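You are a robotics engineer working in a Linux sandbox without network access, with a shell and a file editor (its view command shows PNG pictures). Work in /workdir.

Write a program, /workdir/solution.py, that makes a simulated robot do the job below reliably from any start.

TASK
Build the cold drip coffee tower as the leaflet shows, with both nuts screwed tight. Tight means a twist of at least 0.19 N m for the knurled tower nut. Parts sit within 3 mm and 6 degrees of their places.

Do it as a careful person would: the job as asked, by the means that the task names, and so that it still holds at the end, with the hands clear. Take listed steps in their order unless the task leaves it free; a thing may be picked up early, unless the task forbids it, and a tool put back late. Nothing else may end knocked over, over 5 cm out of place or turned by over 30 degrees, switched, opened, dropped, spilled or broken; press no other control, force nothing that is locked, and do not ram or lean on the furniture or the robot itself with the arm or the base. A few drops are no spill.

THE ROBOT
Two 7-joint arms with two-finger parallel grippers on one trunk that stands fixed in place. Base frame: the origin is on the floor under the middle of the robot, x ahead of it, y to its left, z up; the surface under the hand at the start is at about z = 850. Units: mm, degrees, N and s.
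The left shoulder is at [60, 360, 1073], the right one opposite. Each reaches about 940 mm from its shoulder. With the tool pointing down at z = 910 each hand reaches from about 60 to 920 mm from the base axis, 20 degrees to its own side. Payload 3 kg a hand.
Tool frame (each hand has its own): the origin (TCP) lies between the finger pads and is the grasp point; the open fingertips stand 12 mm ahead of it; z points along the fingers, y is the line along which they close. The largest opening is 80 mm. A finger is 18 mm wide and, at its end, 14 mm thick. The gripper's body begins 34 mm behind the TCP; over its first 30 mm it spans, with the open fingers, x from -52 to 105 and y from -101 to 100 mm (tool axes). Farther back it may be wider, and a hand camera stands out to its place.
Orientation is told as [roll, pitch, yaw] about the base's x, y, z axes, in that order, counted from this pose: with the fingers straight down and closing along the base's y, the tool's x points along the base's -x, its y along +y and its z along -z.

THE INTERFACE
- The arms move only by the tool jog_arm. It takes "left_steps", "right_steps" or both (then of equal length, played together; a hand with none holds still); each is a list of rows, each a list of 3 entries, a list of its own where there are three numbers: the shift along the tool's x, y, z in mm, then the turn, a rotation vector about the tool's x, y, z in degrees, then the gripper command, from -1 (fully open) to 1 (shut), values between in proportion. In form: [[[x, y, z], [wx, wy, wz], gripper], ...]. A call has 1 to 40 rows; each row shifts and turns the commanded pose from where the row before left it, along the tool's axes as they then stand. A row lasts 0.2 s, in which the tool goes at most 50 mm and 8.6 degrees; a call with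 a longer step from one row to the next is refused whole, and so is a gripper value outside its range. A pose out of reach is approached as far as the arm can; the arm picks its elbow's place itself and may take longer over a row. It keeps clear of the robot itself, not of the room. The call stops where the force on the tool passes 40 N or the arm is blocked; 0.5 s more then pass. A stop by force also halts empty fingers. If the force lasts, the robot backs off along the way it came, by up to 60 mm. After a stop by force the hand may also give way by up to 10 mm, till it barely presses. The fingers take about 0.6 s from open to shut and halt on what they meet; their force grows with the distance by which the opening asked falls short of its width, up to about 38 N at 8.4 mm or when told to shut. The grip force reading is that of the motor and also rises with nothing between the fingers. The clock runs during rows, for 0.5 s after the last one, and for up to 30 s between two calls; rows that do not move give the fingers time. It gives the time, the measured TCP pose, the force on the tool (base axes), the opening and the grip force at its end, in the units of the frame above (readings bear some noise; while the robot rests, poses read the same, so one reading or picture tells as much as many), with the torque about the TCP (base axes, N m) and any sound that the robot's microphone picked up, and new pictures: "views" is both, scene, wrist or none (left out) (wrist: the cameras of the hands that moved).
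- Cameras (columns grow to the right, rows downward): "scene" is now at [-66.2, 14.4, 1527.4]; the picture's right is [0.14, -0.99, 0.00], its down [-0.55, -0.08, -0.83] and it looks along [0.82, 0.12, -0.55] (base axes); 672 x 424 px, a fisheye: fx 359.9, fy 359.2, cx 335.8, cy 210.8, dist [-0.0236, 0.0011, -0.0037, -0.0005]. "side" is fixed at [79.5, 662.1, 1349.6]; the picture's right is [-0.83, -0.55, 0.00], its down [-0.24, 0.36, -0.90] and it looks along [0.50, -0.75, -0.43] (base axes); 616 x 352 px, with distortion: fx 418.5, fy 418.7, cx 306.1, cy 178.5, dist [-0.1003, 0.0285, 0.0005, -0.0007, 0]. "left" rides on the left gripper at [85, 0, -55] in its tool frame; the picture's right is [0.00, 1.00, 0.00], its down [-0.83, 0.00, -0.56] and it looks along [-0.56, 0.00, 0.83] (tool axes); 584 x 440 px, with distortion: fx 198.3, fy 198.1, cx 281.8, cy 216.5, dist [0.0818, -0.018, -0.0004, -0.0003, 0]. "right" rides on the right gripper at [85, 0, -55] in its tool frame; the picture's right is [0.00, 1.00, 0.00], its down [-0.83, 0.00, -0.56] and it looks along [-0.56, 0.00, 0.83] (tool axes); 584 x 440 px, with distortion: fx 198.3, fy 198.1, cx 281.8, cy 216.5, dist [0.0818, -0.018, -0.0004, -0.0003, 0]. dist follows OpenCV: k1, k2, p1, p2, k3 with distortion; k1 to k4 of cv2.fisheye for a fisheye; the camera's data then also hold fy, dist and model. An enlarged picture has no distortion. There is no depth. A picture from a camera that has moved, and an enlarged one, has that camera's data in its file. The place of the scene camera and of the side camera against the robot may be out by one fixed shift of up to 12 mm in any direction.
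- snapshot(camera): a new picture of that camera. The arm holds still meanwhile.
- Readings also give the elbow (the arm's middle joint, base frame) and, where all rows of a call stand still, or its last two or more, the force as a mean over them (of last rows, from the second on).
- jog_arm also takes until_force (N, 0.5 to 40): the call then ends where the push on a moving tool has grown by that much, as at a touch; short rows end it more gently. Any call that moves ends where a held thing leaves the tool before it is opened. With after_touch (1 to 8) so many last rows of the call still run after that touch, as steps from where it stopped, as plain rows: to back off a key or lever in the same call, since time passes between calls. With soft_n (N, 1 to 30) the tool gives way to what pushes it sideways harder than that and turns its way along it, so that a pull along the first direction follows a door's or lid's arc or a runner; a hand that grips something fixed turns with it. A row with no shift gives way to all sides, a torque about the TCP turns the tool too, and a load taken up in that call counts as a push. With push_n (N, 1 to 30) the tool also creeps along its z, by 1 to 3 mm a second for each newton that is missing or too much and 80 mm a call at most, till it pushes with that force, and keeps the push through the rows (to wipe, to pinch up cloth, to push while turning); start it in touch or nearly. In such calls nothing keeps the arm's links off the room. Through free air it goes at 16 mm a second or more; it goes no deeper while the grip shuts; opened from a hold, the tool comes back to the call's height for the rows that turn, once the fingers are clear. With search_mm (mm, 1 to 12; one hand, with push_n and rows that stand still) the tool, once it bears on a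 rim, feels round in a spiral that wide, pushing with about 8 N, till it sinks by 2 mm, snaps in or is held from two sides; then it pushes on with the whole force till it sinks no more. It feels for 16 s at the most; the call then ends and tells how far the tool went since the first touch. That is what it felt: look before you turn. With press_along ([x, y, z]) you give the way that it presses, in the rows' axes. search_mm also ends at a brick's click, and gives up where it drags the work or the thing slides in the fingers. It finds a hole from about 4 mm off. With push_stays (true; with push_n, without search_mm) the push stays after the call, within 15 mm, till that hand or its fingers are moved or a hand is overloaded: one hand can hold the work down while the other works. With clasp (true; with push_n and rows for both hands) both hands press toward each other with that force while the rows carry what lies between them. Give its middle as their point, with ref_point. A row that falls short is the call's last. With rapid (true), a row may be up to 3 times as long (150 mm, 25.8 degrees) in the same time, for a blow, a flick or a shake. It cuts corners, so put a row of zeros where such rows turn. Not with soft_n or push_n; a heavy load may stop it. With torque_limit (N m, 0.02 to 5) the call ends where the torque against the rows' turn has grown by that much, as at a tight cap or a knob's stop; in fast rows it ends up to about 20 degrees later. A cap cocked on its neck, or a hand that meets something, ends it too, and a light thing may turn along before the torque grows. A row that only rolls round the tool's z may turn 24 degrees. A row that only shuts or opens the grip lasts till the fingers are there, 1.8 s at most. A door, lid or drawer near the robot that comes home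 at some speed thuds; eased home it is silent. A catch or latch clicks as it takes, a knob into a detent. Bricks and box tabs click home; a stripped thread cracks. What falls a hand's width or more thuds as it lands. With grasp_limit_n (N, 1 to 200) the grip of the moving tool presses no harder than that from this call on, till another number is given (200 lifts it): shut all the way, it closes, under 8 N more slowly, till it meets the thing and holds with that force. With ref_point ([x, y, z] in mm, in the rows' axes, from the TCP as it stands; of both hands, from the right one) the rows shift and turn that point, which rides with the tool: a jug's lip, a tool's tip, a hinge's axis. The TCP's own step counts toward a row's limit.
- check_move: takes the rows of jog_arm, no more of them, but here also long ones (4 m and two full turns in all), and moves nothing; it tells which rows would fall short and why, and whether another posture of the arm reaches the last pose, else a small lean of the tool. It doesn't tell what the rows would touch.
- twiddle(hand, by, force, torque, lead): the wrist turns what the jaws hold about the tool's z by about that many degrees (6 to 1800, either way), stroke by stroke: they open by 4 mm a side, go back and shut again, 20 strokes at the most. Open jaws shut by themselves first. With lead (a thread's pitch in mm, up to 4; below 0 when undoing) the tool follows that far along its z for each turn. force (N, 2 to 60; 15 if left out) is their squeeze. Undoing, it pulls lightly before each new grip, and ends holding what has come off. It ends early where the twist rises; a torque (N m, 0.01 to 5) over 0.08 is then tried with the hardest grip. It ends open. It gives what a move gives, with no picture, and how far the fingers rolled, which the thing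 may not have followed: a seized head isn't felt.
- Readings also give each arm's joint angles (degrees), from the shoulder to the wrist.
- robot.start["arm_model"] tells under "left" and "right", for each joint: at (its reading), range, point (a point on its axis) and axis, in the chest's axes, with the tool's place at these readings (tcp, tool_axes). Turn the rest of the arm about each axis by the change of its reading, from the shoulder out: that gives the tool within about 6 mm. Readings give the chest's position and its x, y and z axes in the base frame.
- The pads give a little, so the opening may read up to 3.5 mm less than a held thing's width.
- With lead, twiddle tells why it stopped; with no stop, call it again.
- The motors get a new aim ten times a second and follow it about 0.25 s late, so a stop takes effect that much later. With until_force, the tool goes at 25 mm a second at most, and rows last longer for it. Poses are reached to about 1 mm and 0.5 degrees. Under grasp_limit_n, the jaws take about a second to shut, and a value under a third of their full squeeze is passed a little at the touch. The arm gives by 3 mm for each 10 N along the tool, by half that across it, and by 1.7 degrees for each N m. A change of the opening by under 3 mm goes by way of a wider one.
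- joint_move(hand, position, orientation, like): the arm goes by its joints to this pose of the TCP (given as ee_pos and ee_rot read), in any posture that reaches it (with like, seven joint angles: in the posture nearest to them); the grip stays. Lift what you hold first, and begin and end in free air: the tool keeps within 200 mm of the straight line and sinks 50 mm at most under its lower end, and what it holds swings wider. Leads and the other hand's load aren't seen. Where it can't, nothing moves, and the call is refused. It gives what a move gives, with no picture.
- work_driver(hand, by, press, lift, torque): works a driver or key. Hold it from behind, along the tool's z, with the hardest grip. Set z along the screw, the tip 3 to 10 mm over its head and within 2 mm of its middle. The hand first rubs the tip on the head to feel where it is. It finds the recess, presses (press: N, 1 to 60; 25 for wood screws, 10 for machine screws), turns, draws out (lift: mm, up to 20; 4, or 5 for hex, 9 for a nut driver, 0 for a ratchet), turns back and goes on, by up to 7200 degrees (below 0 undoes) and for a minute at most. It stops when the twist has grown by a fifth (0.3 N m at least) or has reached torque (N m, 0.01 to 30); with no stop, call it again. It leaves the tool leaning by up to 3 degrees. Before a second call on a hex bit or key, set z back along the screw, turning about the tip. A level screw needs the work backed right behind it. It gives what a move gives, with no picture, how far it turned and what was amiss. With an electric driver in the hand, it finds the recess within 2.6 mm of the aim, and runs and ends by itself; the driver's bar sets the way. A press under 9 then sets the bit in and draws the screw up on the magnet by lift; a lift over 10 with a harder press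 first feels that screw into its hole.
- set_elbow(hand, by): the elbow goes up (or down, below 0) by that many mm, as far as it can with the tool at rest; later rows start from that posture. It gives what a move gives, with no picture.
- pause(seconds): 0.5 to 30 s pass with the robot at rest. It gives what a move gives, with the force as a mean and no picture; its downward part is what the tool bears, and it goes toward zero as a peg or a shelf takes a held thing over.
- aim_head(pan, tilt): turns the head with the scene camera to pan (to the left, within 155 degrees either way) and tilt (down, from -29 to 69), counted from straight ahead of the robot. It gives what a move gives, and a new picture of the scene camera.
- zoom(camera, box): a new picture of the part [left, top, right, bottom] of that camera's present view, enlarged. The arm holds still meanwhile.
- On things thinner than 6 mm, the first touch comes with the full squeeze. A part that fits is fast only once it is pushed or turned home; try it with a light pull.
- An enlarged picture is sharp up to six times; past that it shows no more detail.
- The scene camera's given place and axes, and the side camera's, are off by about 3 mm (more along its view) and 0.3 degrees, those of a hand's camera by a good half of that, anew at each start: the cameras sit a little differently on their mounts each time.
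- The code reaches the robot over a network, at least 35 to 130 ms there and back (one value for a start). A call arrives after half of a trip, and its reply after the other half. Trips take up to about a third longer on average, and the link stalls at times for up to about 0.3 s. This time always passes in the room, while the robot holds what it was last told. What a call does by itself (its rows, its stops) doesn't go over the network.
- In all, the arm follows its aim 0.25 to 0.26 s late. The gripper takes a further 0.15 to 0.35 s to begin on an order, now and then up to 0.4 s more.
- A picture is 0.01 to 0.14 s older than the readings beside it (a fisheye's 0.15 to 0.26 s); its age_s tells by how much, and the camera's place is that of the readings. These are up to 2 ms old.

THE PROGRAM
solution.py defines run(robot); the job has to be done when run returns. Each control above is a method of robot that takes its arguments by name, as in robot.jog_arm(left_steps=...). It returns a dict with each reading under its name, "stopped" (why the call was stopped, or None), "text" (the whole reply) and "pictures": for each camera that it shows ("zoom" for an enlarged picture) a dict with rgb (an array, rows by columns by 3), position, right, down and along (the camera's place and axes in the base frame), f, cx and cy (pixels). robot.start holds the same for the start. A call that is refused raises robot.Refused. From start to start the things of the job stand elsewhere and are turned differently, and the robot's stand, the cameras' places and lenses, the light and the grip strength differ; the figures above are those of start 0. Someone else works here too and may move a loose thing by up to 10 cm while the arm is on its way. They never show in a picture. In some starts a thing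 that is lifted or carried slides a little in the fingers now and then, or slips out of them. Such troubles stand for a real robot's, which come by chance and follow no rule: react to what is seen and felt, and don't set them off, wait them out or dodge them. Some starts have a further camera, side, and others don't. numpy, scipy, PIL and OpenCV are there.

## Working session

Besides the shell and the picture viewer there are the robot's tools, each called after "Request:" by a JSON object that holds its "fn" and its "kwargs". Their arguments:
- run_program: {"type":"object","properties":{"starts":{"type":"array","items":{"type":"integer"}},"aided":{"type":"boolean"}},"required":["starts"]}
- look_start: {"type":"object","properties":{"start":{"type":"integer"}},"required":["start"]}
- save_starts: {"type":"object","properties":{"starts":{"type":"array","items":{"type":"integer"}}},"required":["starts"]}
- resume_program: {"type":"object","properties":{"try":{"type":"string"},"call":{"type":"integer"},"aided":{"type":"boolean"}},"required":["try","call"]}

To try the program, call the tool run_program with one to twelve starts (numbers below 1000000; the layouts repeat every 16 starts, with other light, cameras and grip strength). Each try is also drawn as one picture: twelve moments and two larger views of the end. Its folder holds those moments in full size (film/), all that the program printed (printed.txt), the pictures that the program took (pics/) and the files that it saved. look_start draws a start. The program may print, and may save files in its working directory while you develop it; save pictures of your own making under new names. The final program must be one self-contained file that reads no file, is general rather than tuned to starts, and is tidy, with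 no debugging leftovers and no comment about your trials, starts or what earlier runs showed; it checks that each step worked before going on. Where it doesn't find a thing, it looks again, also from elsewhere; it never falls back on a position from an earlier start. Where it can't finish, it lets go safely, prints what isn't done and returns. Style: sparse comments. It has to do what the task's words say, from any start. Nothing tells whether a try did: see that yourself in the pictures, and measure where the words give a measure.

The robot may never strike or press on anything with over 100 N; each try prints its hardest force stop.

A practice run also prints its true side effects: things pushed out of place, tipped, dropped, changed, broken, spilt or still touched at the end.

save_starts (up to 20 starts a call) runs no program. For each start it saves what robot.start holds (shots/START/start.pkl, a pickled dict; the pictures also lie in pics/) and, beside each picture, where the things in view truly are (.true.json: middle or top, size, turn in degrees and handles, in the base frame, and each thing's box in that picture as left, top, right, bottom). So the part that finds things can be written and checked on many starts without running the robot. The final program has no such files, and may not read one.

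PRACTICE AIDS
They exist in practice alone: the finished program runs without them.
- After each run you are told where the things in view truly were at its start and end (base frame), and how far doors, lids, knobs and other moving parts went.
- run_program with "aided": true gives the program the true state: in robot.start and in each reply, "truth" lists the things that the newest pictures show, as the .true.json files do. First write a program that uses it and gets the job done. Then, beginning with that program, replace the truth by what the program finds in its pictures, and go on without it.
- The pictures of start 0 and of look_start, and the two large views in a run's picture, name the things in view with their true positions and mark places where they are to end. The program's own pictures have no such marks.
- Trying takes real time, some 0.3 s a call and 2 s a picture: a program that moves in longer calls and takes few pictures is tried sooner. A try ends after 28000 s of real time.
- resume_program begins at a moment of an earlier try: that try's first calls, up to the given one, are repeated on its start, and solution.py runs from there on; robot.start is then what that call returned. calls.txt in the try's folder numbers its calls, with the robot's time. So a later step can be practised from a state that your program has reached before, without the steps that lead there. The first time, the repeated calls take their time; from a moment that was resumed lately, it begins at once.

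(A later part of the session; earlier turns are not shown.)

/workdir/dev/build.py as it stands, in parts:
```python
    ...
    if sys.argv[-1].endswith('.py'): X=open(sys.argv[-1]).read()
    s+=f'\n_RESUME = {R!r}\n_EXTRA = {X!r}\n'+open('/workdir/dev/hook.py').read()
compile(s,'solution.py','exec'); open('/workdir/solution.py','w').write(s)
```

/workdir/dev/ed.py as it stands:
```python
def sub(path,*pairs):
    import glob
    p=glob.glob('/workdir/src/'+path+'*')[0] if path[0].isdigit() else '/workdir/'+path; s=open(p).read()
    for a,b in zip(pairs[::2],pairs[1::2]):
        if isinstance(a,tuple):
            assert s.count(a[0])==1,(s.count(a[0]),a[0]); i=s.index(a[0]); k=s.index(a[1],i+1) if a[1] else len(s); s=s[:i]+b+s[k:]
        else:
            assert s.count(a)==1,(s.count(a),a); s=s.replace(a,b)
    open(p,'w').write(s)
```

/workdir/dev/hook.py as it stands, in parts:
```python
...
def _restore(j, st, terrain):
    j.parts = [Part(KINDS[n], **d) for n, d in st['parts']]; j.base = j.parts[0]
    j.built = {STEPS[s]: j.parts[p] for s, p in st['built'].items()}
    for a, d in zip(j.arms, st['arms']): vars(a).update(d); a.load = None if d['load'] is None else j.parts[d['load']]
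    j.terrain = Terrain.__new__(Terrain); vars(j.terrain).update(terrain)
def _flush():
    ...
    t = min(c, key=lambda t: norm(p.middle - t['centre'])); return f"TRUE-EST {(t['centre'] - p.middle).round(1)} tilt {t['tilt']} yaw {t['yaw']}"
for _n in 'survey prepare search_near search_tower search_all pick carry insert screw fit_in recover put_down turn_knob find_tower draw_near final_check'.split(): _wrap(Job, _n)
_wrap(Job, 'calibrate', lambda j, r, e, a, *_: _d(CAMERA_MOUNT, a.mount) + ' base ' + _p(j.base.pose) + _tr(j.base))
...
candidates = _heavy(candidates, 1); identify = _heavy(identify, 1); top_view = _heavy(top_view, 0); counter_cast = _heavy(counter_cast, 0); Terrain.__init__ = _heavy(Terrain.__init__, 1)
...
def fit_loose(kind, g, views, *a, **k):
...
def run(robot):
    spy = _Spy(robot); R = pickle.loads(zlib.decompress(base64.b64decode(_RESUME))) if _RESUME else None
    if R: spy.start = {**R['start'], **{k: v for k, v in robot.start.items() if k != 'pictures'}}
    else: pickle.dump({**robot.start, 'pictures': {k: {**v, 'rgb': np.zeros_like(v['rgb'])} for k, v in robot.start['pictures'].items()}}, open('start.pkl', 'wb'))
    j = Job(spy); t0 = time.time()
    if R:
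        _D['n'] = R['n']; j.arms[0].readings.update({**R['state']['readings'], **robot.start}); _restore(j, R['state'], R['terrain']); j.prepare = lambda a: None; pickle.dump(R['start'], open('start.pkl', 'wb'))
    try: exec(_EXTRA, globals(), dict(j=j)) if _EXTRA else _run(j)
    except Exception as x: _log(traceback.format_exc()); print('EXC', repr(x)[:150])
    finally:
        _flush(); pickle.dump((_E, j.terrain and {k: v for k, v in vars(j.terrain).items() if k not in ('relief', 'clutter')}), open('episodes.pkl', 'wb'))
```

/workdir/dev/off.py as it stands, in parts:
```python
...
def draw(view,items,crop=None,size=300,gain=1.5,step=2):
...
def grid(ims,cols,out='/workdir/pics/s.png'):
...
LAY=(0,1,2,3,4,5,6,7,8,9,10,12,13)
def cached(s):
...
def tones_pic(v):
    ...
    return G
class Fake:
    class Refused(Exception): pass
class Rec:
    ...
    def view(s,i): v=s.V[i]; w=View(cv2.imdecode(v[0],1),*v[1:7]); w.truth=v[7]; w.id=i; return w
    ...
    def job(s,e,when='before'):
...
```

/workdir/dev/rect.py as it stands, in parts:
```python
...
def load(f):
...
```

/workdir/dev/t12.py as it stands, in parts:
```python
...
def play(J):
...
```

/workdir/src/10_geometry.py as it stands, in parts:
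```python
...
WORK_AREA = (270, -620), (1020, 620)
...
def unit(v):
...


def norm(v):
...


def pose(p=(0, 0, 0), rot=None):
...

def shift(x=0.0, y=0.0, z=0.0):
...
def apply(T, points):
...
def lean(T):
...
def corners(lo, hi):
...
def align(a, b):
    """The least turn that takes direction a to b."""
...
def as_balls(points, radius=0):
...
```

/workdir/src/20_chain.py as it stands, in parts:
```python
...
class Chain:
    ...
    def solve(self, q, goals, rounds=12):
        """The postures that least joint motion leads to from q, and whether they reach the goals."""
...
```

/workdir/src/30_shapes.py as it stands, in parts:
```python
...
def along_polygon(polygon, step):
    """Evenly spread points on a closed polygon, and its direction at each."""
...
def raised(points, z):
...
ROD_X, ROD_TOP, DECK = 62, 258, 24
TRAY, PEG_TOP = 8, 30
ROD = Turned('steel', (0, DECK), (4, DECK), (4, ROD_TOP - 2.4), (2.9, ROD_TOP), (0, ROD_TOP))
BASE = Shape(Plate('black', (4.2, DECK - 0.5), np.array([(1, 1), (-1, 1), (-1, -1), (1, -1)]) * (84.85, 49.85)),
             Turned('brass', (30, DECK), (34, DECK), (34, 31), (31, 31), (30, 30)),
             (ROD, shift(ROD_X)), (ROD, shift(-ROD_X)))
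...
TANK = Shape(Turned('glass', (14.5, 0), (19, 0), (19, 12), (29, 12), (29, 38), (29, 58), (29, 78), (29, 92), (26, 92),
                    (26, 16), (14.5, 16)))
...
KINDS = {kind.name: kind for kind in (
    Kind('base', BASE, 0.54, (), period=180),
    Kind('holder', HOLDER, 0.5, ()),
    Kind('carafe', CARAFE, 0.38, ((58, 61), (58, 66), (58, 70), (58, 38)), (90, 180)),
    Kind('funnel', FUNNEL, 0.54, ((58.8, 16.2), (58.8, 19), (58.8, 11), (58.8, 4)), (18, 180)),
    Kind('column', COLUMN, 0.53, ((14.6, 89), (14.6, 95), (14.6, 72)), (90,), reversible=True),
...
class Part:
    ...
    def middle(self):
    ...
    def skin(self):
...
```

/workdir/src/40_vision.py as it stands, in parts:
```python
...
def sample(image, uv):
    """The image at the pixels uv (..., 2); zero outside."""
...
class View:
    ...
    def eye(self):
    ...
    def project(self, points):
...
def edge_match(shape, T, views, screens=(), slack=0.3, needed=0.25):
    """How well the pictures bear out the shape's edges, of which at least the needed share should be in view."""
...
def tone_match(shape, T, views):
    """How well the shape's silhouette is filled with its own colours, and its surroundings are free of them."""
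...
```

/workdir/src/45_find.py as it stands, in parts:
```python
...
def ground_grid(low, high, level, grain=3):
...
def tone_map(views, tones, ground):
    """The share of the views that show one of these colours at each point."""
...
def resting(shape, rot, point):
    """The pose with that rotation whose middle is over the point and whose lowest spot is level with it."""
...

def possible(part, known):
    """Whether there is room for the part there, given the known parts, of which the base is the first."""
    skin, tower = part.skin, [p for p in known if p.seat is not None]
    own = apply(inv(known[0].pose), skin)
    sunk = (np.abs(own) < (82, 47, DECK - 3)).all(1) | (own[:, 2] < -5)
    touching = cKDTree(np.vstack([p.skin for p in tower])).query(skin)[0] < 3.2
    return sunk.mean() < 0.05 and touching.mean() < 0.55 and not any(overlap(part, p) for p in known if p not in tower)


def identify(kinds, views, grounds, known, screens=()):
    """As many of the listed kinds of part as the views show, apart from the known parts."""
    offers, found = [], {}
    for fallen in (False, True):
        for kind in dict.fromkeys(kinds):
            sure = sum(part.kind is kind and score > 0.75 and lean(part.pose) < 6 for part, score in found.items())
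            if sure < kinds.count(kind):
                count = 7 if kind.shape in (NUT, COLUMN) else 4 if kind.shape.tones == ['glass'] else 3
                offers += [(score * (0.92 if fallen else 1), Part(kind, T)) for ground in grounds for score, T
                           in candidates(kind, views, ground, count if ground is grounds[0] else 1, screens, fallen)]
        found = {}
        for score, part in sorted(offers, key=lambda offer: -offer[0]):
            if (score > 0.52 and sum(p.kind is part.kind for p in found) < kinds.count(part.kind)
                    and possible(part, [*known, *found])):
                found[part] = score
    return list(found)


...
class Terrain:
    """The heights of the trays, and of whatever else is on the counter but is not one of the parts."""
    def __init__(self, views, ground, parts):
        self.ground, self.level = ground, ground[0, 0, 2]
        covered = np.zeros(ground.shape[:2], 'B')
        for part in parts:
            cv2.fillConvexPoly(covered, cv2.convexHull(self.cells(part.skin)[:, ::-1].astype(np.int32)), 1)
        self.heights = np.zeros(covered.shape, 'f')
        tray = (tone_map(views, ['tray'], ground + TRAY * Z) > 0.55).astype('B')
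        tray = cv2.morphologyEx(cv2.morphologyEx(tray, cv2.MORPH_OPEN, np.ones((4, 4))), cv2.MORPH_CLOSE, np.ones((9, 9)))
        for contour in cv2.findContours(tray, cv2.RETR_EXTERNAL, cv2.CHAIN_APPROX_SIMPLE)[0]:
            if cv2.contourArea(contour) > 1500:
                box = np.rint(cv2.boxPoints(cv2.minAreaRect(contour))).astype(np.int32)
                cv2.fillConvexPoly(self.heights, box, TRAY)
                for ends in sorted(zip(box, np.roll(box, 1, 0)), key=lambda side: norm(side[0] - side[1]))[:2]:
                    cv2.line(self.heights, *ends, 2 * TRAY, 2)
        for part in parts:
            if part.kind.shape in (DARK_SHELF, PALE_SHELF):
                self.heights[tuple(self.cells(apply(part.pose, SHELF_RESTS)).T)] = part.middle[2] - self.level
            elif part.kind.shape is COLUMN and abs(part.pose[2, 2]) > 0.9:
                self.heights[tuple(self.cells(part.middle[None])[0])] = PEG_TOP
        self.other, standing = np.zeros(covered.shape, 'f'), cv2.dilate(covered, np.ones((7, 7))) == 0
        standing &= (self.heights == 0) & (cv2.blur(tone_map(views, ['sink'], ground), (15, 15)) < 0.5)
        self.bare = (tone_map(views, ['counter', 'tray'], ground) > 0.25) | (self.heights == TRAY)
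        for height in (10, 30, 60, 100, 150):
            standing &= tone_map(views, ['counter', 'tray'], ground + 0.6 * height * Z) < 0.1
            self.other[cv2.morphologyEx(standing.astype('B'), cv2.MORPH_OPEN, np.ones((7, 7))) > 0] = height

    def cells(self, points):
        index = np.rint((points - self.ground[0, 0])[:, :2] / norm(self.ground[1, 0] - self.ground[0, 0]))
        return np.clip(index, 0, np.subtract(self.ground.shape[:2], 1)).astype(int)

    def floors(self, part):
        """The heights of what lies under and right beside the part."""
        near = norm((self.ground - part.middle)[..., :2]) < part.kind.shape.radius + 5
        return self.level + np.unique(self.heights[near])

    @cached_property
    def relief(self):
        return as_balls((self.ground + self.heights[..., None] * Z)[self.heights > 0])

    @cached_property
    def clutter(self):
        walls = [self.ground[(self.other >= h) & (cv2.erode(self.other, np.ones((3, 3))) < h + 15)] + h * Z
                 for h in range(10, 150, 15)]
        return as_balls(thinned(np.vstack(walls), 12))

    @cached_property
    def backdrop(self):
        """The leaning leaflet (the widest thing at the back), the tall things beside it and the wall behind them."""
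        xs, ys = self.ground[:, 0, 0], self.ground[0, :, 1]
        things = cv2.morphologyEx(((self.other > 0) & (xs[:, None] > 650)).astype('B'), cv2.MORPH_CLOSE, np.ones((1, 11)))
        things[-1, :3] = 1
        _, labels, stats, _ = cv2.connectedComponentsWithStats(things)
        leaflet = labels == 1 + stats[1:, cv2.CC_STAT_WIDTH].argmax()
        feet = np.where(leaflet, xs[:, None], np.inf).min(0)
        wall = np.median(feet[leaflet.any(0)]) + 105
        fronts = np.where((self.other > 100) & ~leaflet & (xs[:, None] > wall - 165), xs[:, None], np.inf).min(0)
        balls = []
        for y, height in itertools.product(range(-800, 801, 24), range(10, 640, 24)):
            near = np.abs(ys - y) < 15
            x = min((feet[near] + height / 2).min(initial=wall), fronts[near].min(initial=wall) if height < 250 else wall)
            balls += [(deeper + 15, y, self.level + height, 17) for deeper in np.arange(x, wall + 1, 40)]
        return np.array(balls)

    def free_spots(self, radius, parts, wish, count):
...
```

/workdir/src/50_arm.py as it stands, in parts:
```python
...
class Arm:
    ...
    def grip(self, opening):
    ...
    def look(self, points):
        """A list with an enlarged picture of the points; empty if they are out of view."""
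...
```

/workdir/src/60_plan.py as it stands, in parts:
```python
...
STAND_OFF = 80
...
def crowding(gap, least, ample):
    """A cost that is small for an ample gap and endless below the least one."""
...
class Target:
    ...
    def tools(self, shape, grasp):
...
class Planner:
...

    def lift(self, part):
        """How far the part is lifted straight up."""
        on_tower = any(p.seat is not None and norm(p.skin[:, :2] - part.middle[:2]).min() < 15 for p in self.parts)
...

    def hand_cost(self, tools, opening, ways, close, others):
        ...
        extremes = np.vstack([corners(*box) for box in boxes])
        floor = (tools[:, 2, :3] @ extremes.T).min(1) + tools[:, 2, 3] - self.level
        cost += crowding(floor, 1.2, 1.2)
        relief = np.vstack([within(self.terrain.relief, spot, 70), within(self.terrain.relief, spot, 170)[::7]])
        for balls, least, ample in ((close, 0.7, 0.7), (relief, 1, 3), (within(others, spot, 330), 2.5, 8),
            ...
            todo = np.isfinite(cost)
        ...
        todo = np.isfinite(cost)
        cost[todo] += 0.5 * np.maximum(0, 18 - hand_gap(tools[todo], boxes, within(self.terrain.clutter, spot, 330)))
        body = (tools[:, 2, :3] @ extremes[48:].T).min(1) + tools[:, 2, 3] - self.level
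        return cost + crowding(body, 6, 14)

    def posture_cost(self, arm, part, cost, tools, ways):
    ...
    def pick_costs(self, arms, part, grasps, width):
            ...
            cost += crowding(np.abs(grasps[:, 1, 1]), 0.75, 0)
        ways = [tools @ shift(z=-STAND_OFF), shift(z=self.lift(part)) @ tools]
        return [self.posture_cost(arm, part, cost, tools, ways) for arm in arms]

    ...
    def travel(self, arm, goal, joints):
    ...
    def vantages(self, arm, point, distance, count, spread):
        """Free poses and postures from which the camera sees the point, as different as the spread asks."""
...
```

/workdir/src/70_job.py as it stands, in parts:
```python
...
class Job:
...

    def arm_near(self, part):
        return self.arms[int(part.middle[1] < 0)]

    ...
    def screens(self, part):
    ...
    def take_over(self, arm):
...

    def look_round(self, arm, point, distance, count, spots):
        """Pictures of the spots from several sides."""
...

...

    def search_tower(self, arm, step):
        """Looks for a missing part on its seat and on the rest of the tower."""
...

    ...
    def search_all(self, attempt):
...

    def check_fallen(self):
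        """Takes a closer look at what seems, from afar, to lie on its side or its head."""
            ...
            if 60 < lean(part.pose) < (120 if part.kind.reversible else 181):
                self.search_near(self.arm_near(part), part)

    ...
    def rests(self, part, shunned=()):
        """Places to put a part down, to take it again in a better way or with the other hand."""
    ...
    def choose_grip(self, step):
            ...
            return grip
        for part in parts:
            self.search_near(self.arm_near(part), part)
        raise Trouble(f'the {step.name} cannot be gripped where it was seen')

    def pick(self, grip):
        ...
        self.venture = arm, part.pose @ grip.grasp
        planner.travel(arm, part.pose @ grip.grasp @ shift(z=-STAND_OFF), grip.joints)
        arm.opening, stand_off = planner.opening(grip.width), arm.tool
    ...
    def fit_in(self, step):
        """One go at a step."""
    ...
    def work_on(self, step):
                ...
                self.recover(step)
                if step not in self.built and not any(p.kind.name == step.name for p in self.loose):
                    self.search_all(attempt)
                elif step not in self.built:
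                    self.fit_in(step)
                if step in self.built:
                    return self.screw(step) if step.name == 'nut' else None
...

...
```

Request:
{"fn": "resume_program", "kwargs": {"try": "023_start2", "call": 73, "aided": true}}

```text
start 2: the program ran to its end; ended at 98 s after 26 calls; force stops 0; side effects: none; picture: runs/024_start2/film.png
truly, at the start (base frame, mm): tower base middle [713.0, -45.0, 979.0], turned 169.0 degrees; glass carafe middle [593.0, -378.0, 890.0], turned -167.0 degrees; carafe funnel middle [613.0, -258.0, 866.0], turned 81.0 degrees; brass column middle [745.0, 290.0, 908.0], turned -90.0 degrees; brass column middle [745.0, 240.0, 908.0], turned -90.0 degrees; brass column middle [745.0, 190.0, 908.0], turned -90.0 degrees; brass column middle [745.0, 140.0, 908.0], turned -90.0 degrees; dark shelf middle [665.0, 215.0, 873.0], turned -90.0 degrees; pale shelf middle [575.0, 215.0, 873.0], turned -90.0 degrees; grounds glass middle [751.0, -197.0, 894.0], turned -110.0 degrees; filter disc middle [567.0, -51.0, 874.0], turned 136.0 degrees; drip spreader middle [545.0, -132.0, 865.0], turned 142.0 degrees; drip valve middle [477.0, -233.0, 869.0], turned 79.0 degrees; tank bung middle [585.0, 332.0, 861.0], turned -115.0 degrees; water tank middle [733.0, -637.0, 735.0], turned 170.0 degrees; tank lid middle [879.0, -155.0, 863.0], turned -166.0 degrees
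truly, at the end (base frame, mm): tower base middle [713.0, -45.0, 979.0], turned 169.0 degrees; glass carafe middle [593.0, -378.0, 890.0], turned -167.0 degrees; carafe funnel middle [613.0, -258.0, 866.0], turned 81.0 degrees; brass column middle [745.0, 290.0, 908.0], turned -90.0 degrees; brass column middle [745.0, 240.0, 908.0], turned -90.0 degrees; brass column middle [745.0, 190.0, 908.0], turned -90.0 degrees; brass column middle [745.0, 140.0, 908.0], turned -90.0 degrees; dark shelf middle [665.0, 215.0, 873.0], turned -90.0 degrees; pale shelf middle [575.0, 215.0, 873.0], turned -90.0 degrees; grounds glass middle [751.0, -197.0, 894.0], turned -110.0 degrees; filter disc middle [567.0, -51.0, 874.0], turned 136.0 degrees; drip spreader middle [545.0, -132.0, 865.0], turned 142.0 degrees; drip valve middle [477.0, -233.0, 869.0], turned 79.0 degrees; tank bung middle [585.0, 332.0, 861.0], turned -115.0 degrees; water tank middle [733.0, -637.0, 735.0], turned 170.0 degrees; tank lid middle [879.0, -155.0, 863.0], turned -166.0 degrees
built 0 calls 99 t 97 pics 18 cpu 1 real 31 mem ['111', '111']
```

```bash
cd /workdir; cat > /tmp/y.py <<'E'
exec(open('/workdir/dev/off.py').read())
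R=Rec('024_start2'); V=[R.view(i) for i in range(18)]
grid([draw(V[i],[],size=500,gain=1.2) for i in (3,9,12,1,7,13)],3)
print([V[i].rgb.shape for i in (3,9,12,1,7,13)])
E
python3 /tmp/y.py
```

```text
[(443, 584, 3), (443, 584, 3), (443, 584, 3), (443, 584, 3), (443, 584, 3), (443, 584, 3)]
```

View /workdir/pics/s.png

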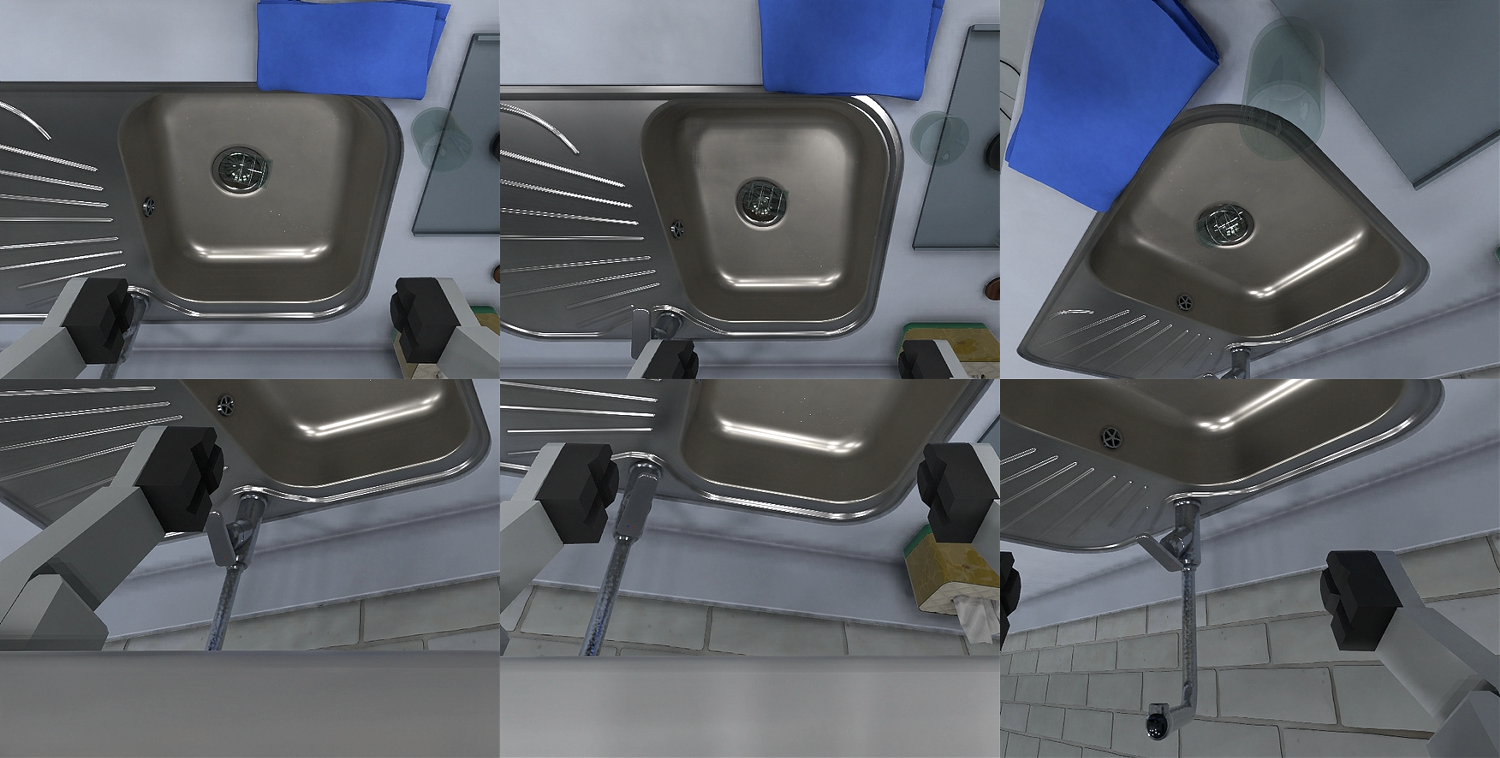

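```bash
cd /workdir; cat > /tmp/y.py <<'E'
exec(open('/workdir/dev/off.py').read())
R=Rec('024_start2'); V=[R.view(i) for i in range(18)]
grid([draw(V[i],[],crop=(np.array([733,-637,730.]),75),size=420,gain=1.8) for i in (2,5,8,11,14,17)],3)
E
python3 /tmp/y.py
```

```text
(no output)
```

View /workdir/pics/s.png

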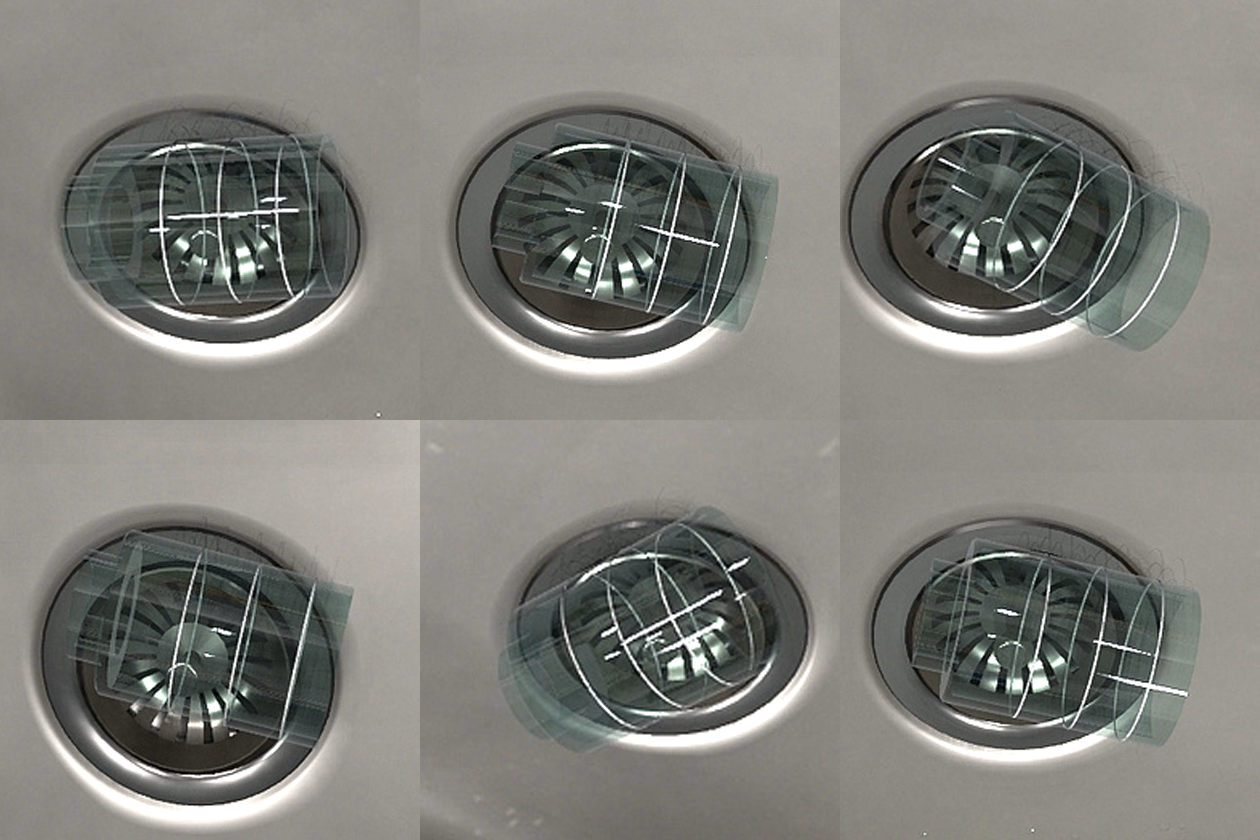

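```bash
cd /workdir; cat > /tmp/y.py <<'E'
exec(open('/workdir/dev/off.py').read())
R=Rec('024_start2'); V=[R.view(i) for i in range(18)]
def tri(obs):
    A=0;b=0
    for i,(u,v) in obs:
        w=V[i]; d=unit(w.camera[:3,:3]@np.r_[(np.array([u,v])*584/500-w.centre)/w.f,1]); P=np.eye(3)-np.outer(d,d); A=A+P; b=b+P@w.eye
    return np.linalg.solve(A,b).round()
print('foot',tri([(1,(252,118)),(7,(148,86)),(13,(186,123))]),'body top',tri([(1,(238,187)),(7,(122,160)),(13,(189,187))]))
w=V[13]
for uv in((190,333),(157,347),(158,326),(140,158)):
    d=w.camera[:3,:3]@np.r_[(np.array(uv)*584/500-w.centre)/w.f,1]; print([(w.eye+d*(y-w.eye[1])/d[1]).round() for y in(-760,-790,-820)])
ims=[]
for i,z in((9,850),(3,850),(9,706)):
    x,y=np.mgrid[1100:450:-1.25,-330:-900:-1.25]; im=np.clip(sample(V[i].rgb,V[i].project(np.dstack([x,y,0*x+z])))*1.5,0,255).astype('B')
    for a in range(500,1100,100): cv2.line(im,(0,int((1100-a)/1.25)),(999,int((1100-a)/1.25)),(255,255,0)); cv2.putText(im,str(a),(0,int((1100-a)/1.25)),0,.4,(255,0,0))
    for a in range(400,900,100): cv2.line(im,(int((a-330)/1.25),0),(int((a-330)/1.25),999),(255,255,0)); cv2.putText(im,str(-a),(int((a-330)/1.25),12),0,.4,(255,0,0))
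    ims.append(im)
grid(ims+[cv2.resize(tones_pic(V[i]),(456,346)) for i in(9,11,17)],3)
for vs in ([V[i] for i in(3,9,15)],[V[i] for i in(5,11,17)],[V[i] for i in(2,5,8,11,14,17)]):
    f=sorted(candidates(KINDS['tank'],vs,ground_grid((560,-800),(940,-440),706),4,(),True),key=lambda f:-f[0])
    for s,T in f[:2]: print(len(vs),round(s,2),apply(T,TANK.middle).round(),T[:3,2],round(edge_match(TANK,T,vs),2),round(tone_match(TANK,T,vs),2))
E
python3 /tmp/y.py
```

```text
foot [ 972. -858.  842.] body top [ 988. -863.  960.]
[array([ 890., -760., 1167.]), array([ 917., -790., 1170.]), array([ 944., -820., 1172.])]
[array([ 840., -760., 1179.]), array([ 863., -790., 1182.]), array([ 887., -820., 1185.])]
[array([ 841., -760., 1159.]), array([ 864., -790., 1160.]), array([ 888., -820., 1162.])]
[array([ 804., -760.,  968.]), array([ 826., -790.,  956.]), array([ 847., -820.,  945.])]
3 0.34 [ 734. -637.  739.] [0.22 0.97 0.03] 0.16 0.33
3 0.25 [ 726. -617.  759.] [ 0.17  0.03 -0.98] 0.13 0.27
3 0.73 [ 733. -637.  739.] [0.25 0.97 0.03] 0.29 0.45
3 0.33 [ 740. -618.  748.] [ 0.28 -0.   -0.96] 0.15 0.35
6 0.66 [ 733. -636.  738.] [0.25 0.97 0.03] 0.26 0.46
6 0.32 [ 720. -653.  751.] [ 0.22  0.04 -0.97] 0.15 0.34
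```

View /workdir/pics/s.png

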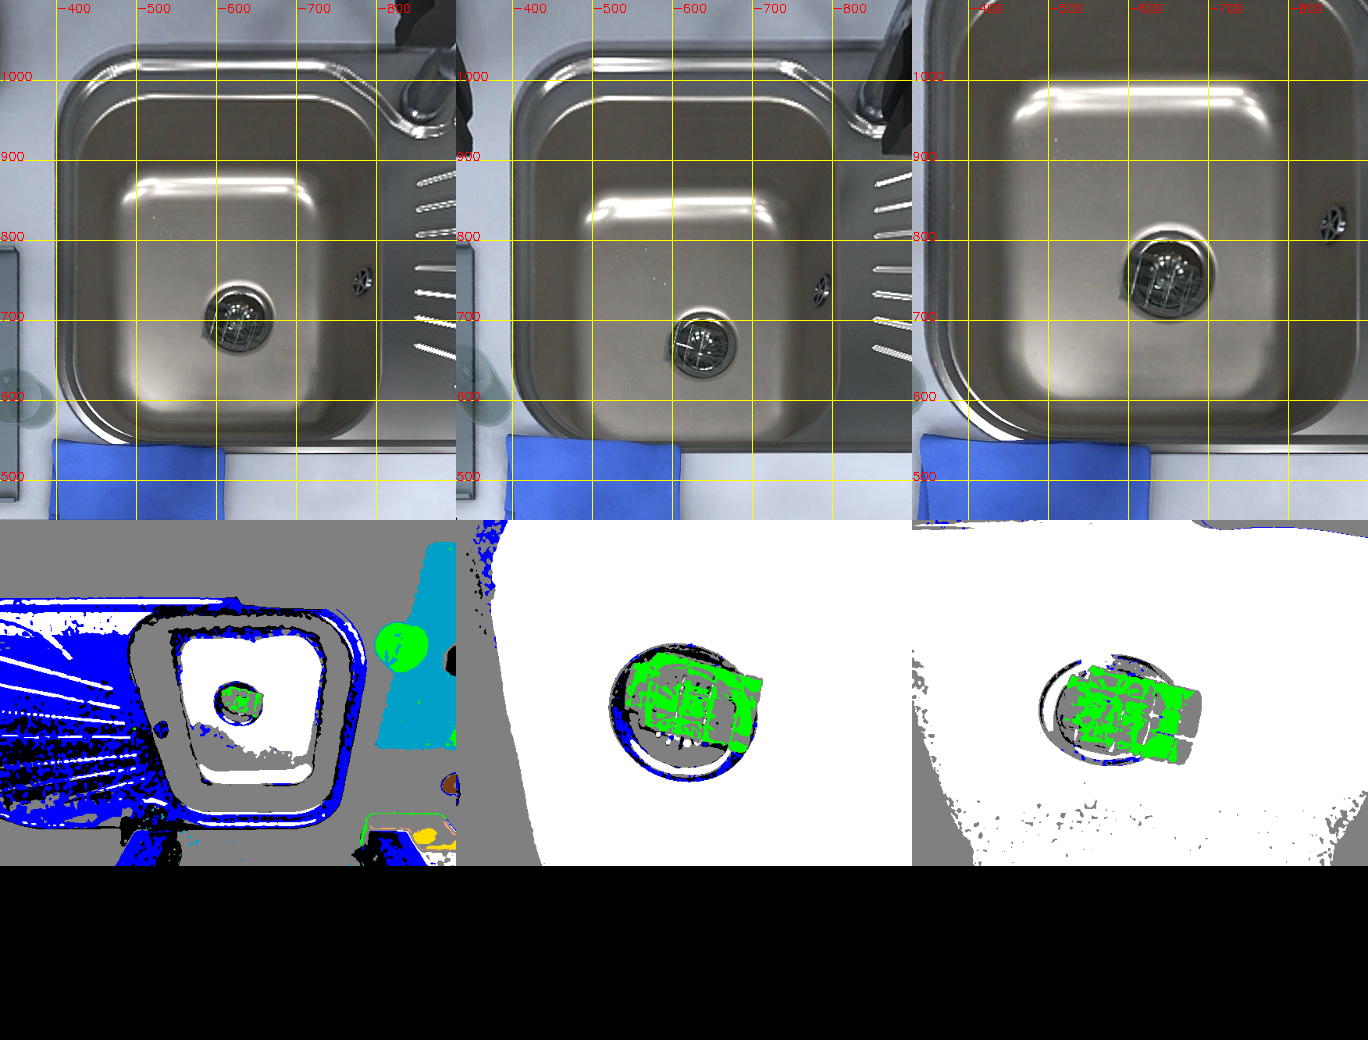

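```bash
cd /workdir
cat > /tmp/y.py <<'E'
exec(open('/workdir/dev/off.py').read())
ims=[]
for s in LAY:
    V,t=cached(s); g=ground_grid(*WORK_AREA,850); m=tone_map(V[3:],['sink'],g); c=tone_map(V[3:],['counter','tray'],g)
    P,B,G=pickle.load(open(f'/workdir/data/w{s}.pkl','rb')); T=Terrain.__new__(Terrain); vars(T).update(G)
    sink=(cv2.blur(m,(15,15))>=.5).astype('B'); st=cv2.connectedComponentsWithStats(sink)[2][1:]; l,tp,w,h,a=st[st[:,4].argmax()]
    wall=T.backdrop[0,0]-15; print(s,'x',270+3*tp,270+3*(tp+h),'left',-620+3*(l+w),'wall',wall.round(),'front-wall',(270+3*tp-wall).round())
    ims.append((np.dstack([m,sink*.5,c])[::-1,130::-1]*255).astype('B'))
grid(ims,7)
E
python3 /tmp/y.py
```

```text
0 x 501 927 left -446 wall 984.0 front-wall -483.0
1 x 447 909 left -398 wall 981.0 front-wall -534.0
2 x 549 993 left -398 wall 984.0 front-wall -435.0
3 x 555 984 left -446 wall 1004.0 front-wall -448.0
4 x 438 909 left -350 wall 984.0 front-wall -546.0
5 x 498 861 left -500 wall 864.0 front-wall -366.0
6 x 549 990 left -398 wall 1026.0 front-wall -477.0
7 x 492 951 left -350 wall 972.0 front-wall -480.0
8 x 543 996 left -350 wall 1080.0 front-wall -537.0
9 x 549 996 left -398 wall 1083.0 front-wall -534.0
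10 x 540 999 left -347 wall 1032.0 front-wall -492.0
12 x 501 951 left -395 wall 1035.0 front-wall -534.0
13 x 444 897 left -347 wall 987.0 front-wall -543.0
```

View /workdir/pics/s.png

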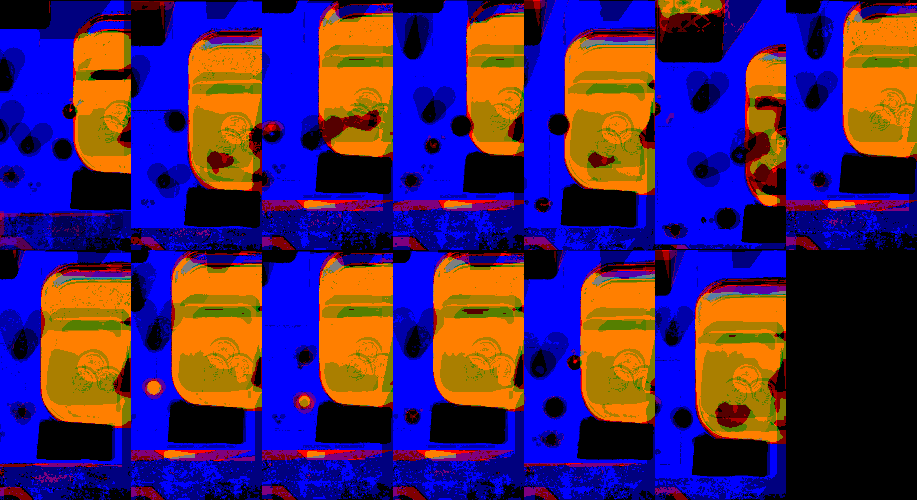

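```bash
cd /workdir; cat > /tmp/e.py <<'E'
exec(open('/workdir/dev/ed.py').read())
sub('30', "TRAY, PEG_TOP = 8, 30\n", """TRAY, PEG_TOP = 8, 30
BOWL, BOWL_CORNER, BOWL_DEPTH = np.array([214, 190]), 90, 144  # half the sink's opening, and so on
TAP = np.array([(210, -245), (80, -150), (115, -245)])  # its foot, spout and lever, from the sink's middle
""")
sub('45', "def possible(part, known):", "def possible(part, known, floor):",
 "| (own[:, 2] < -5)", "| (skin[:, 2] < min(floor - 6, known[0].pose[2, 3] - 5))",
 "possible(part, [*known, *found])", "possible(part, [*known, *found], grounds[0][0, 0, 2])",
 """        self.other, standing = np.zeros(covered.shape, 'f'), cv2.dilate(covered, np.ones((7, 7))) == 0
        standing &= (self.heights == 0) & (cv2.blur(tone_map(views, ['sink'], ground), (15, 15)) < 0.5)
""", """        steel = tone_map(views, ['sink'], ground)
        strips = cv2.blur(steel, (31, 153), borderType=cv2.BORDER_CONSTANT)
        rim = strips[:, :-31] - strips[:, 31:]
        self.sink = ground[np.unravel_index(rim.argmax(), rim.shape)] - (8, 170, 0)
        self.heights[(self.from_sink(ground) < 0) & (self.heights == 0)] = -BOWL_DEPTH
        self.other, standing = np.zeros(covered.shape, 'f'), cv2.dilate(covered, np.ones((7, 7))) == 0
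        standing &= (self.heights == 0) & (cv2.blur(steel, (15, 15)) < 0.5)
""",
 "    def floors(self, part):", '''    def from_sink(self, points):
        """How far outside the sink's opening the points are."""
        return norm(np.maximum(np.abs(points - self.sink)[..., :2] - BOWL + BOWL_CORNER, 0)) - BOWL_CORNER

    def floor(self, point):
        return self.level - BOWL_DEPTH * (point[2] < self.level)

    def floors(self, part):''',
 "        return self.level + np.unique(self.heights[near])", "        return self.level + np.unique([*self.heights[near], self.heights[tuple(self.cells(part.middle[None])[0])]])",
 "    @cached_property\n    def clutter", '''    @cached_property
    def bowl(self):
        """The sink's walls and the counter round it."""
        points = ground_grid(self.sink - 330, self.sink + 330, self.level, 15)
        out = self.from_sink(points)
        walls = [points[np.abs(out + depth / 5) < 11] - depth * Z for depth in range(0, BOWL_DEPTH, 15)]
        return as_balls(np.vstack([points[out > 0] + 15 * Z, *walls]), 5)

    @cached_property
    def clutter''',
 '"""The leaning leaflet (the widest thing at the back), the tall things beside it and the wall behind them."""', '"""The leaning leaflet (the widest thing at the back), the tall things beside it, the wall and the tap."""',
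 "        return np.array(balls)\n", """        tap = self.sink[:2] + along_polygon(TAP, 25)[0]
        return np.vstack([balls, *(as_balls(raised(tap, self.level + height), 30) for height in range(0, 331, 30))])
""")
sub('60', "    def lift(self, part):", '''    def stand_off(self, part, tools):
        """Where the hand halts on its way to these poses at the part; never down in the sink."""
        return shift(z=self.level - self.terrain.floor(part.middle)) @ tools @ shift(z=-STAND_OFF)

    def lift(self, part):''',
 """        floor = (tools[:, 2, :3] @ extremes.T).min(1) + tools[:, 2, 3] - self.level
        cost += crowding(floor, 1.2, 1.2)
""", """        heights = tools[:, 2, :3] @ extremes.T + tools[:, 2, 3:] - self.terrain.floor(spot)
        cost += crowding(heights.min(1), 1.2, 1.2) + crowding(heights[:, 48:].min(1), 6, 14)
        others = np.vstack([others, self.terrain.bowl]) if spot[2] < self.level else others
""",
 """        body = (tools[:, 2, :3] @ extremes[48:].T).min(1) + tools[:, 2, 3] - self.level
        return cost + crowding(body, 6, 14)
""", "        return cost\n",
 "ways = [tools @ shift(z=-STAND_OFF), shift(z=self.lift(part)) @ tools]", "ways = [self.stand_off(part, tools), shift(z=self.lift(part)) @ tools]")
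sub('70', "planner.travel(arm, part.pose @ grip.grasp @ shift(z=-STAND_OFF), grip.joints)", "planner.travel(arm, planner.stand_off(part, part.pose @ grip.grasp), grip.joints)",
 ("    def look_round(self", "    def search_tower"), '''    def look_round(self, arm, point, distance, count, *patches):
        """Pictures of each patch of spots, from several sides."""
        self.take_over(arm)
        planner, views = self.planner(), []
        for goal, joints in planner.vantages(arm, point, distance, count, 0.3):
            with suppress(Blocked):
                planner.travel(arm, goal, joints)
                views += [view for spots in patches for view in arm.look(spots)]
        return views

    def search_near(self, arm, part):
        """Looks for a part around where it was; it is forgotten if it isn't there."""
        point = np.r_[part.middle[:2], self.terrain.level]
        self.parts = [p for p in self.parts if p is not part]
        if part.middle[2] < point[2]:
            self.search_sink(part.kind)
        elif views := self.look_round(arm, point, 340, 3, point + corners((-150, -150, 0), (150, 150, 40))):
            ground = ground_grid(point - 190, point + 190, point[2])
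            self.parts += identify([part.kind], views, [ground], self.parts, self.screens(part))

    def search_sink(self, kind):
        point = self.terrain.sink - BOWL_DEPTH * Z
        patches = [point + 85 * spot + corners((-105, -105, 0), (105, 105, 30)) for spot in (X + Y, X - Y, Y - X, -X - Y, 0)]
        if views := self.look_round(self.arm_near(point), point, 450, 3, *patches):
            self.parts += identify([kind], views, [ground_grid(point - 190, point + 190, point[2])], self.parts)

''',
 "    def arm_near(self, part):\n        return self.arms[int(part.middle[1] < 0)]", "    def arm_near(self, point):\n        return self.arms[int(point[1] < 0)]",
 "        for part in parts:\n            self.search_near(self.arm_near(part), part)", "        for part in parts:\n            self.search_near(self.arm_near(part.middle), part)",
 "self.search_near(self.arm_near(part), part)", "self.search_near(self.arm_near(part.middle), part)",
 """                if step not in self.built and not any(p.kind.name == step.name for p in self.loose):
                    self.search_all(attempt)
                elif step not in self.built:
                    self.fit_in(step)
""", """                if step not in self.built and self.find(KINDS[step.name], attempt):
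                    self.fit_in(step)
""",
 "    def check_fallen(self):", '''    def find(self, kind, attempt):
        """Gives whether a loose part of that kind is known, after a search if need be."""
        for search in (lambda: self.search_all(attempt), lambda: self.search_sink(kind)):
            if not any(p.kind is kind for p in self.loose):
                search()
        return any(p.kind is kind for p in self.loose)

    def check_fallen(self):''')
sub('dev/hook.py', "search_all pick", "search_all search_sink pick", "if k not in ('relief', 'clutter')", "if k not in ('relief', 'clutter', 'bowl', 'backdrop')",
 "vars(j.terrain).update(terrain)", "vars(j.terrain).update({'sink': np.array([766., -615, 850]), **terrain}); vars(j.terrain).pop('backdrop', None)")
sub('dev/off.py', "class Fake:", "Terrain.sink=np.array([766.,-615,850])\nclass Fake:")
E
python3 /tmp/e.py; cat > /tmp/y.py <<'E'
exec(open('/workdir/dev/off.py').read())
for s in LAY:
    V,t=cached(s); print(s,Terrain(V,ground_grid(*WORK_AREA,850),[]).sink,end='; ')
R=Rec('023_start2'); j=R.job(252); vars(j.terrain).pop('backdrop',None)
j.parts.append(Part(KINDS['tank'],resting(TANK,align(Z,unit((.25,.97,.03))),np.array([733,-637,707.]))))
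sys.argv=['']; exec(open('/workdir/dev/t12.py').read().split('\n',2)[2])
a=j.arms[1]; print([(T[:3,3].round(),round(180-lean(T))) for T,q in j.planner().vantages(a,j.terrain.sink-144*Z,450,3,.3)])
STEPS=STEPS[15:]; print(play(j))
E
python3 /tmp/y.py
```

```text
0 [ 724. -664.  850.]; 1 [ 673. -616.  850.]; 2 [ 772. -616.  850.]; 3 [ 772. -667.  850.]; 4 [ 676. -568.  850.]; 5 [ 625. -715.  850.]; 6 [ 769. -616.  850.]; 7 [ 724. -568.  850.]; 8 [ 778. -568.  850.]; 9 [ 784. -616.  850.]; 10 [ 775. -565.  850.]; 12 [ 727. -616.  850.]; 13 [ 676. -565.  850.]; [(array([ 709., -387., 1077.]), 31), (array([ 712., -485., 1063.]), 30), (array([ 558., -653., 1091.]), 22)]
[]
```

```bash
cd /workdir; cat > /tmp/x.py <<'E'
j.terrain.heights[(j.terrain.from_sink(j.terrain.ground)<0)&(j.terrain.heights==0)]=-144
j.search_sink(KINDS['tank'])
j.targets=lambda s,p,j=j:j.rests(p)
for k in range(3):
    j.fit_in(STEPS[15])
    if j.detours: break
E
python3 dev/build.py dev 023_start2 6 /tmp/x.py
```

```text
resume at call 73 fit_in [('step', 0, 'carafe')]
```

Request:
{"fn": "resume_program", "kwargs": {"try": "023_start2", "call": 73, "aided": true}}

```text
start 2: the program ran to its end; ended at 93 s after 22 calls; force stops 0; side effects: none; picture: runs/025_start2/film.png
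truly, at the start (base frame, mm): tower base middle [713.0, -45.0, 979.0], turned 169.0 degrees; glass carafe middle [593.0, -378.0, 890.0], turned -167.0 degrees; carafe funnel middle [613.0, -258.0, 866.0], turned 81.0 degrees; brass column middle [745.0, 290.0, 908.0], turned -90.0 degrees; brass column middle [745.0, 240.0, 908.0], turned -90.0 degrees; brass column middle [745.0, 190.0, 908.0], turned -90.0 degrees; brass column middle [745.0, 140.0, 908.0], turned -90.0 degrees; dark shelf middle [665.0, 215.0, 873.0], turned -90.0 degrees; pale shelf middle [575.0, 215.0, 873.0], turned -90.0 degrees; grounds glass middle [751.0, -197.0, 894.0], turned -110.0 degrees; filter disc middle [567.0, -51.0, 874.0], turned 136.0 degrees; drip spreader middle [545.0, -132.0, 865.0], turned 142.0 degrees; drip valve middle [477.0, -233.0, 869.0], turned 79.0 degrees; tank bung middle [585.0, 332.0, 861.0], turned -115.0 degrees; water tank middle [733.0, -637.0, 735.0], turned 170.0 degrees; tank lid middle [879.0, -155.0, 863.0], turned -166.0 degrees
truly, at the end (base frame, mm): tower base middle [713.0, -45.0, 979.0], turned 169.0 degrees; glass carafe middle [593.0, -378.0, 890.0], turned -167.0 degrees; carafe funnel middle [613.0, -258.0, 866.0], turned 81.0 degrees; brass column middle [745.0, 290.0, 908.0], turned -90.0 degrees; brass column middle [745.0, 240.0, 908.0], turned -90.0 degrees; brass column middle [745.0, 190.0, 908.0], turned -90.0 degrees; brass column middle [745.0, 140.0, 908.0], turned -90.0 degrees; dark shelf middle [665.0, 215.0, 873.0], turned -90.0 degrees; pale shelf middle [575.0, 215.0, 873.0], turned -90.0 degrees; grounds glass middle [751.0, -197.0, 894.0], turned -110.0 degrees; filter disc middle [567.0, -51.0, 874.0], turned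 136.0 degrees; drip spreader middle [545.0, -132.0, 865.0], turned 142.0 degrees; drip valve middle [477.0, -233.0, 869.0], turned 79.0 degrees; tank bung middle [585.0, 332.0, 861.0], turned -115.0 degrees; water tank middle [733.0, -637.0, 735.0], turned 170.0 degrees; tank lid middle [879.0, -155.0, 863.0], turned -166.0 degrees
EXC IndexError('list index out of range')
built 0 calls 95 t 93 pics 15 cpu 5 real 27 mem ['267', '150']
```

```bash
cd /workdir; W=220 dev/mv 025_start2 0 200 | tail -50
```

```text
73 > search_sink E0 
74 joint l 0 [502.9 262.3 1250.4] [-11.8 -13.6 33.1] F [0.8 0.5 0.2] w 80.1 
75 joint l 0 [359.6 479.9 1290.3] [-0.1 0.1 -0.1] F [0.7 -0.6 -0.1] w 80.1 
76 joint r 0 [705.5 -351.9 1053.0] [37.2 23.6 180.0] F [0.0 0.4 0.3] w 80.2 
82 joint r 0 [512.5 -555.0 1258.3] [-0.3 -7.8 17.2] F [-0.5 -0.3 -0.6] w 80.2 
83 joint r 0 [557.8 -653.4 1090.2] [20.3 -9.7 -34.6] F [0.1 0.3 0.2] w 80.2 
89 joint r 0 [513.8 -500.5 1257.3] [-7.4 -0.8 -2.4] F [0.1 0.2 -0.2] w 80.2 
90 joint r 0 [640.7 -402.6 1070.4] [-35.0 9.7 24.8] F [-0.2 0.0 -0.4] w 80.2 
95 < search_sink 
95 ! choose_grip IndexError('list index out of range')
95 ! fit_in IndexError('list index out of range')
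95 Traceback (most recent call last):
```

```bash
cd /workdir; cat > /tmp/y.py <<'E'
exec(open('/workdir/dev/off.py').read())
R=Rec('025_start2'); vs=[R.view(i) for i in range(15)]
f=sorted(candidates(KINDS['tank'],vs,ground_grid((576,-805),(956,-425),706),4,(),True),key=lambda f:-f[0])
for s,T in f[:3]: print(len(vs),round(s,2),apply(T,TANK.middle).round(),T[:3,2],round(edge_match(TANK,T,vs),2),round(tone_match(TANK,T,vs),2))
T=resting(TANK,align(Z,unit((.25,.97,.03))),np.array([733,-637,706.])); s,T=fit_loose(KINDS['tank'],[T],vs,np.array([706.]),(),2); print(s,apply(T,TANK.middle))
print([(round(edge_match(TANK,T,[v]),2),round(tone_match(TANK,T,[v]),2)) for v in vs])
grid([draw(vs[i],[(TANK,T)],size=400,gain=1.3,step=5) for i in (0,4,5,9,10,14)],3)
E
python3 /tmp/y.py | sed 's/np.float[0-9]*//g'
```

```text
15 0.55 [ 733. -637.  736.] [0.26 0.97 0.03] 0.25 0.37
15 0.26 [ 728. -654.  752.] [-0.  0. -1.] 0.13 0.27
15 0.22 [ 732. -618.  752.] [-0. -0. -1.] 0.12 0.26
0.5564693311179858 [ 733.16 -637.43  735.91]
[((0.23), (0.28)), ((0.21), (0.29)), ((0.25), (0.17)), ((0.26), (0.17)), ((0.26), (0.19)), ((0.3), (0.45)), ((0.3), (0.42)), ((0.23), (0.47)), ((0.25), (0.38)), ((0.28), (0.42)), ((0.29), (0.33)), ((0.24), (0.43)), ((0.2), (0.45)), ((0.21), (0.45)), ((0.22), (0.43))]
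```

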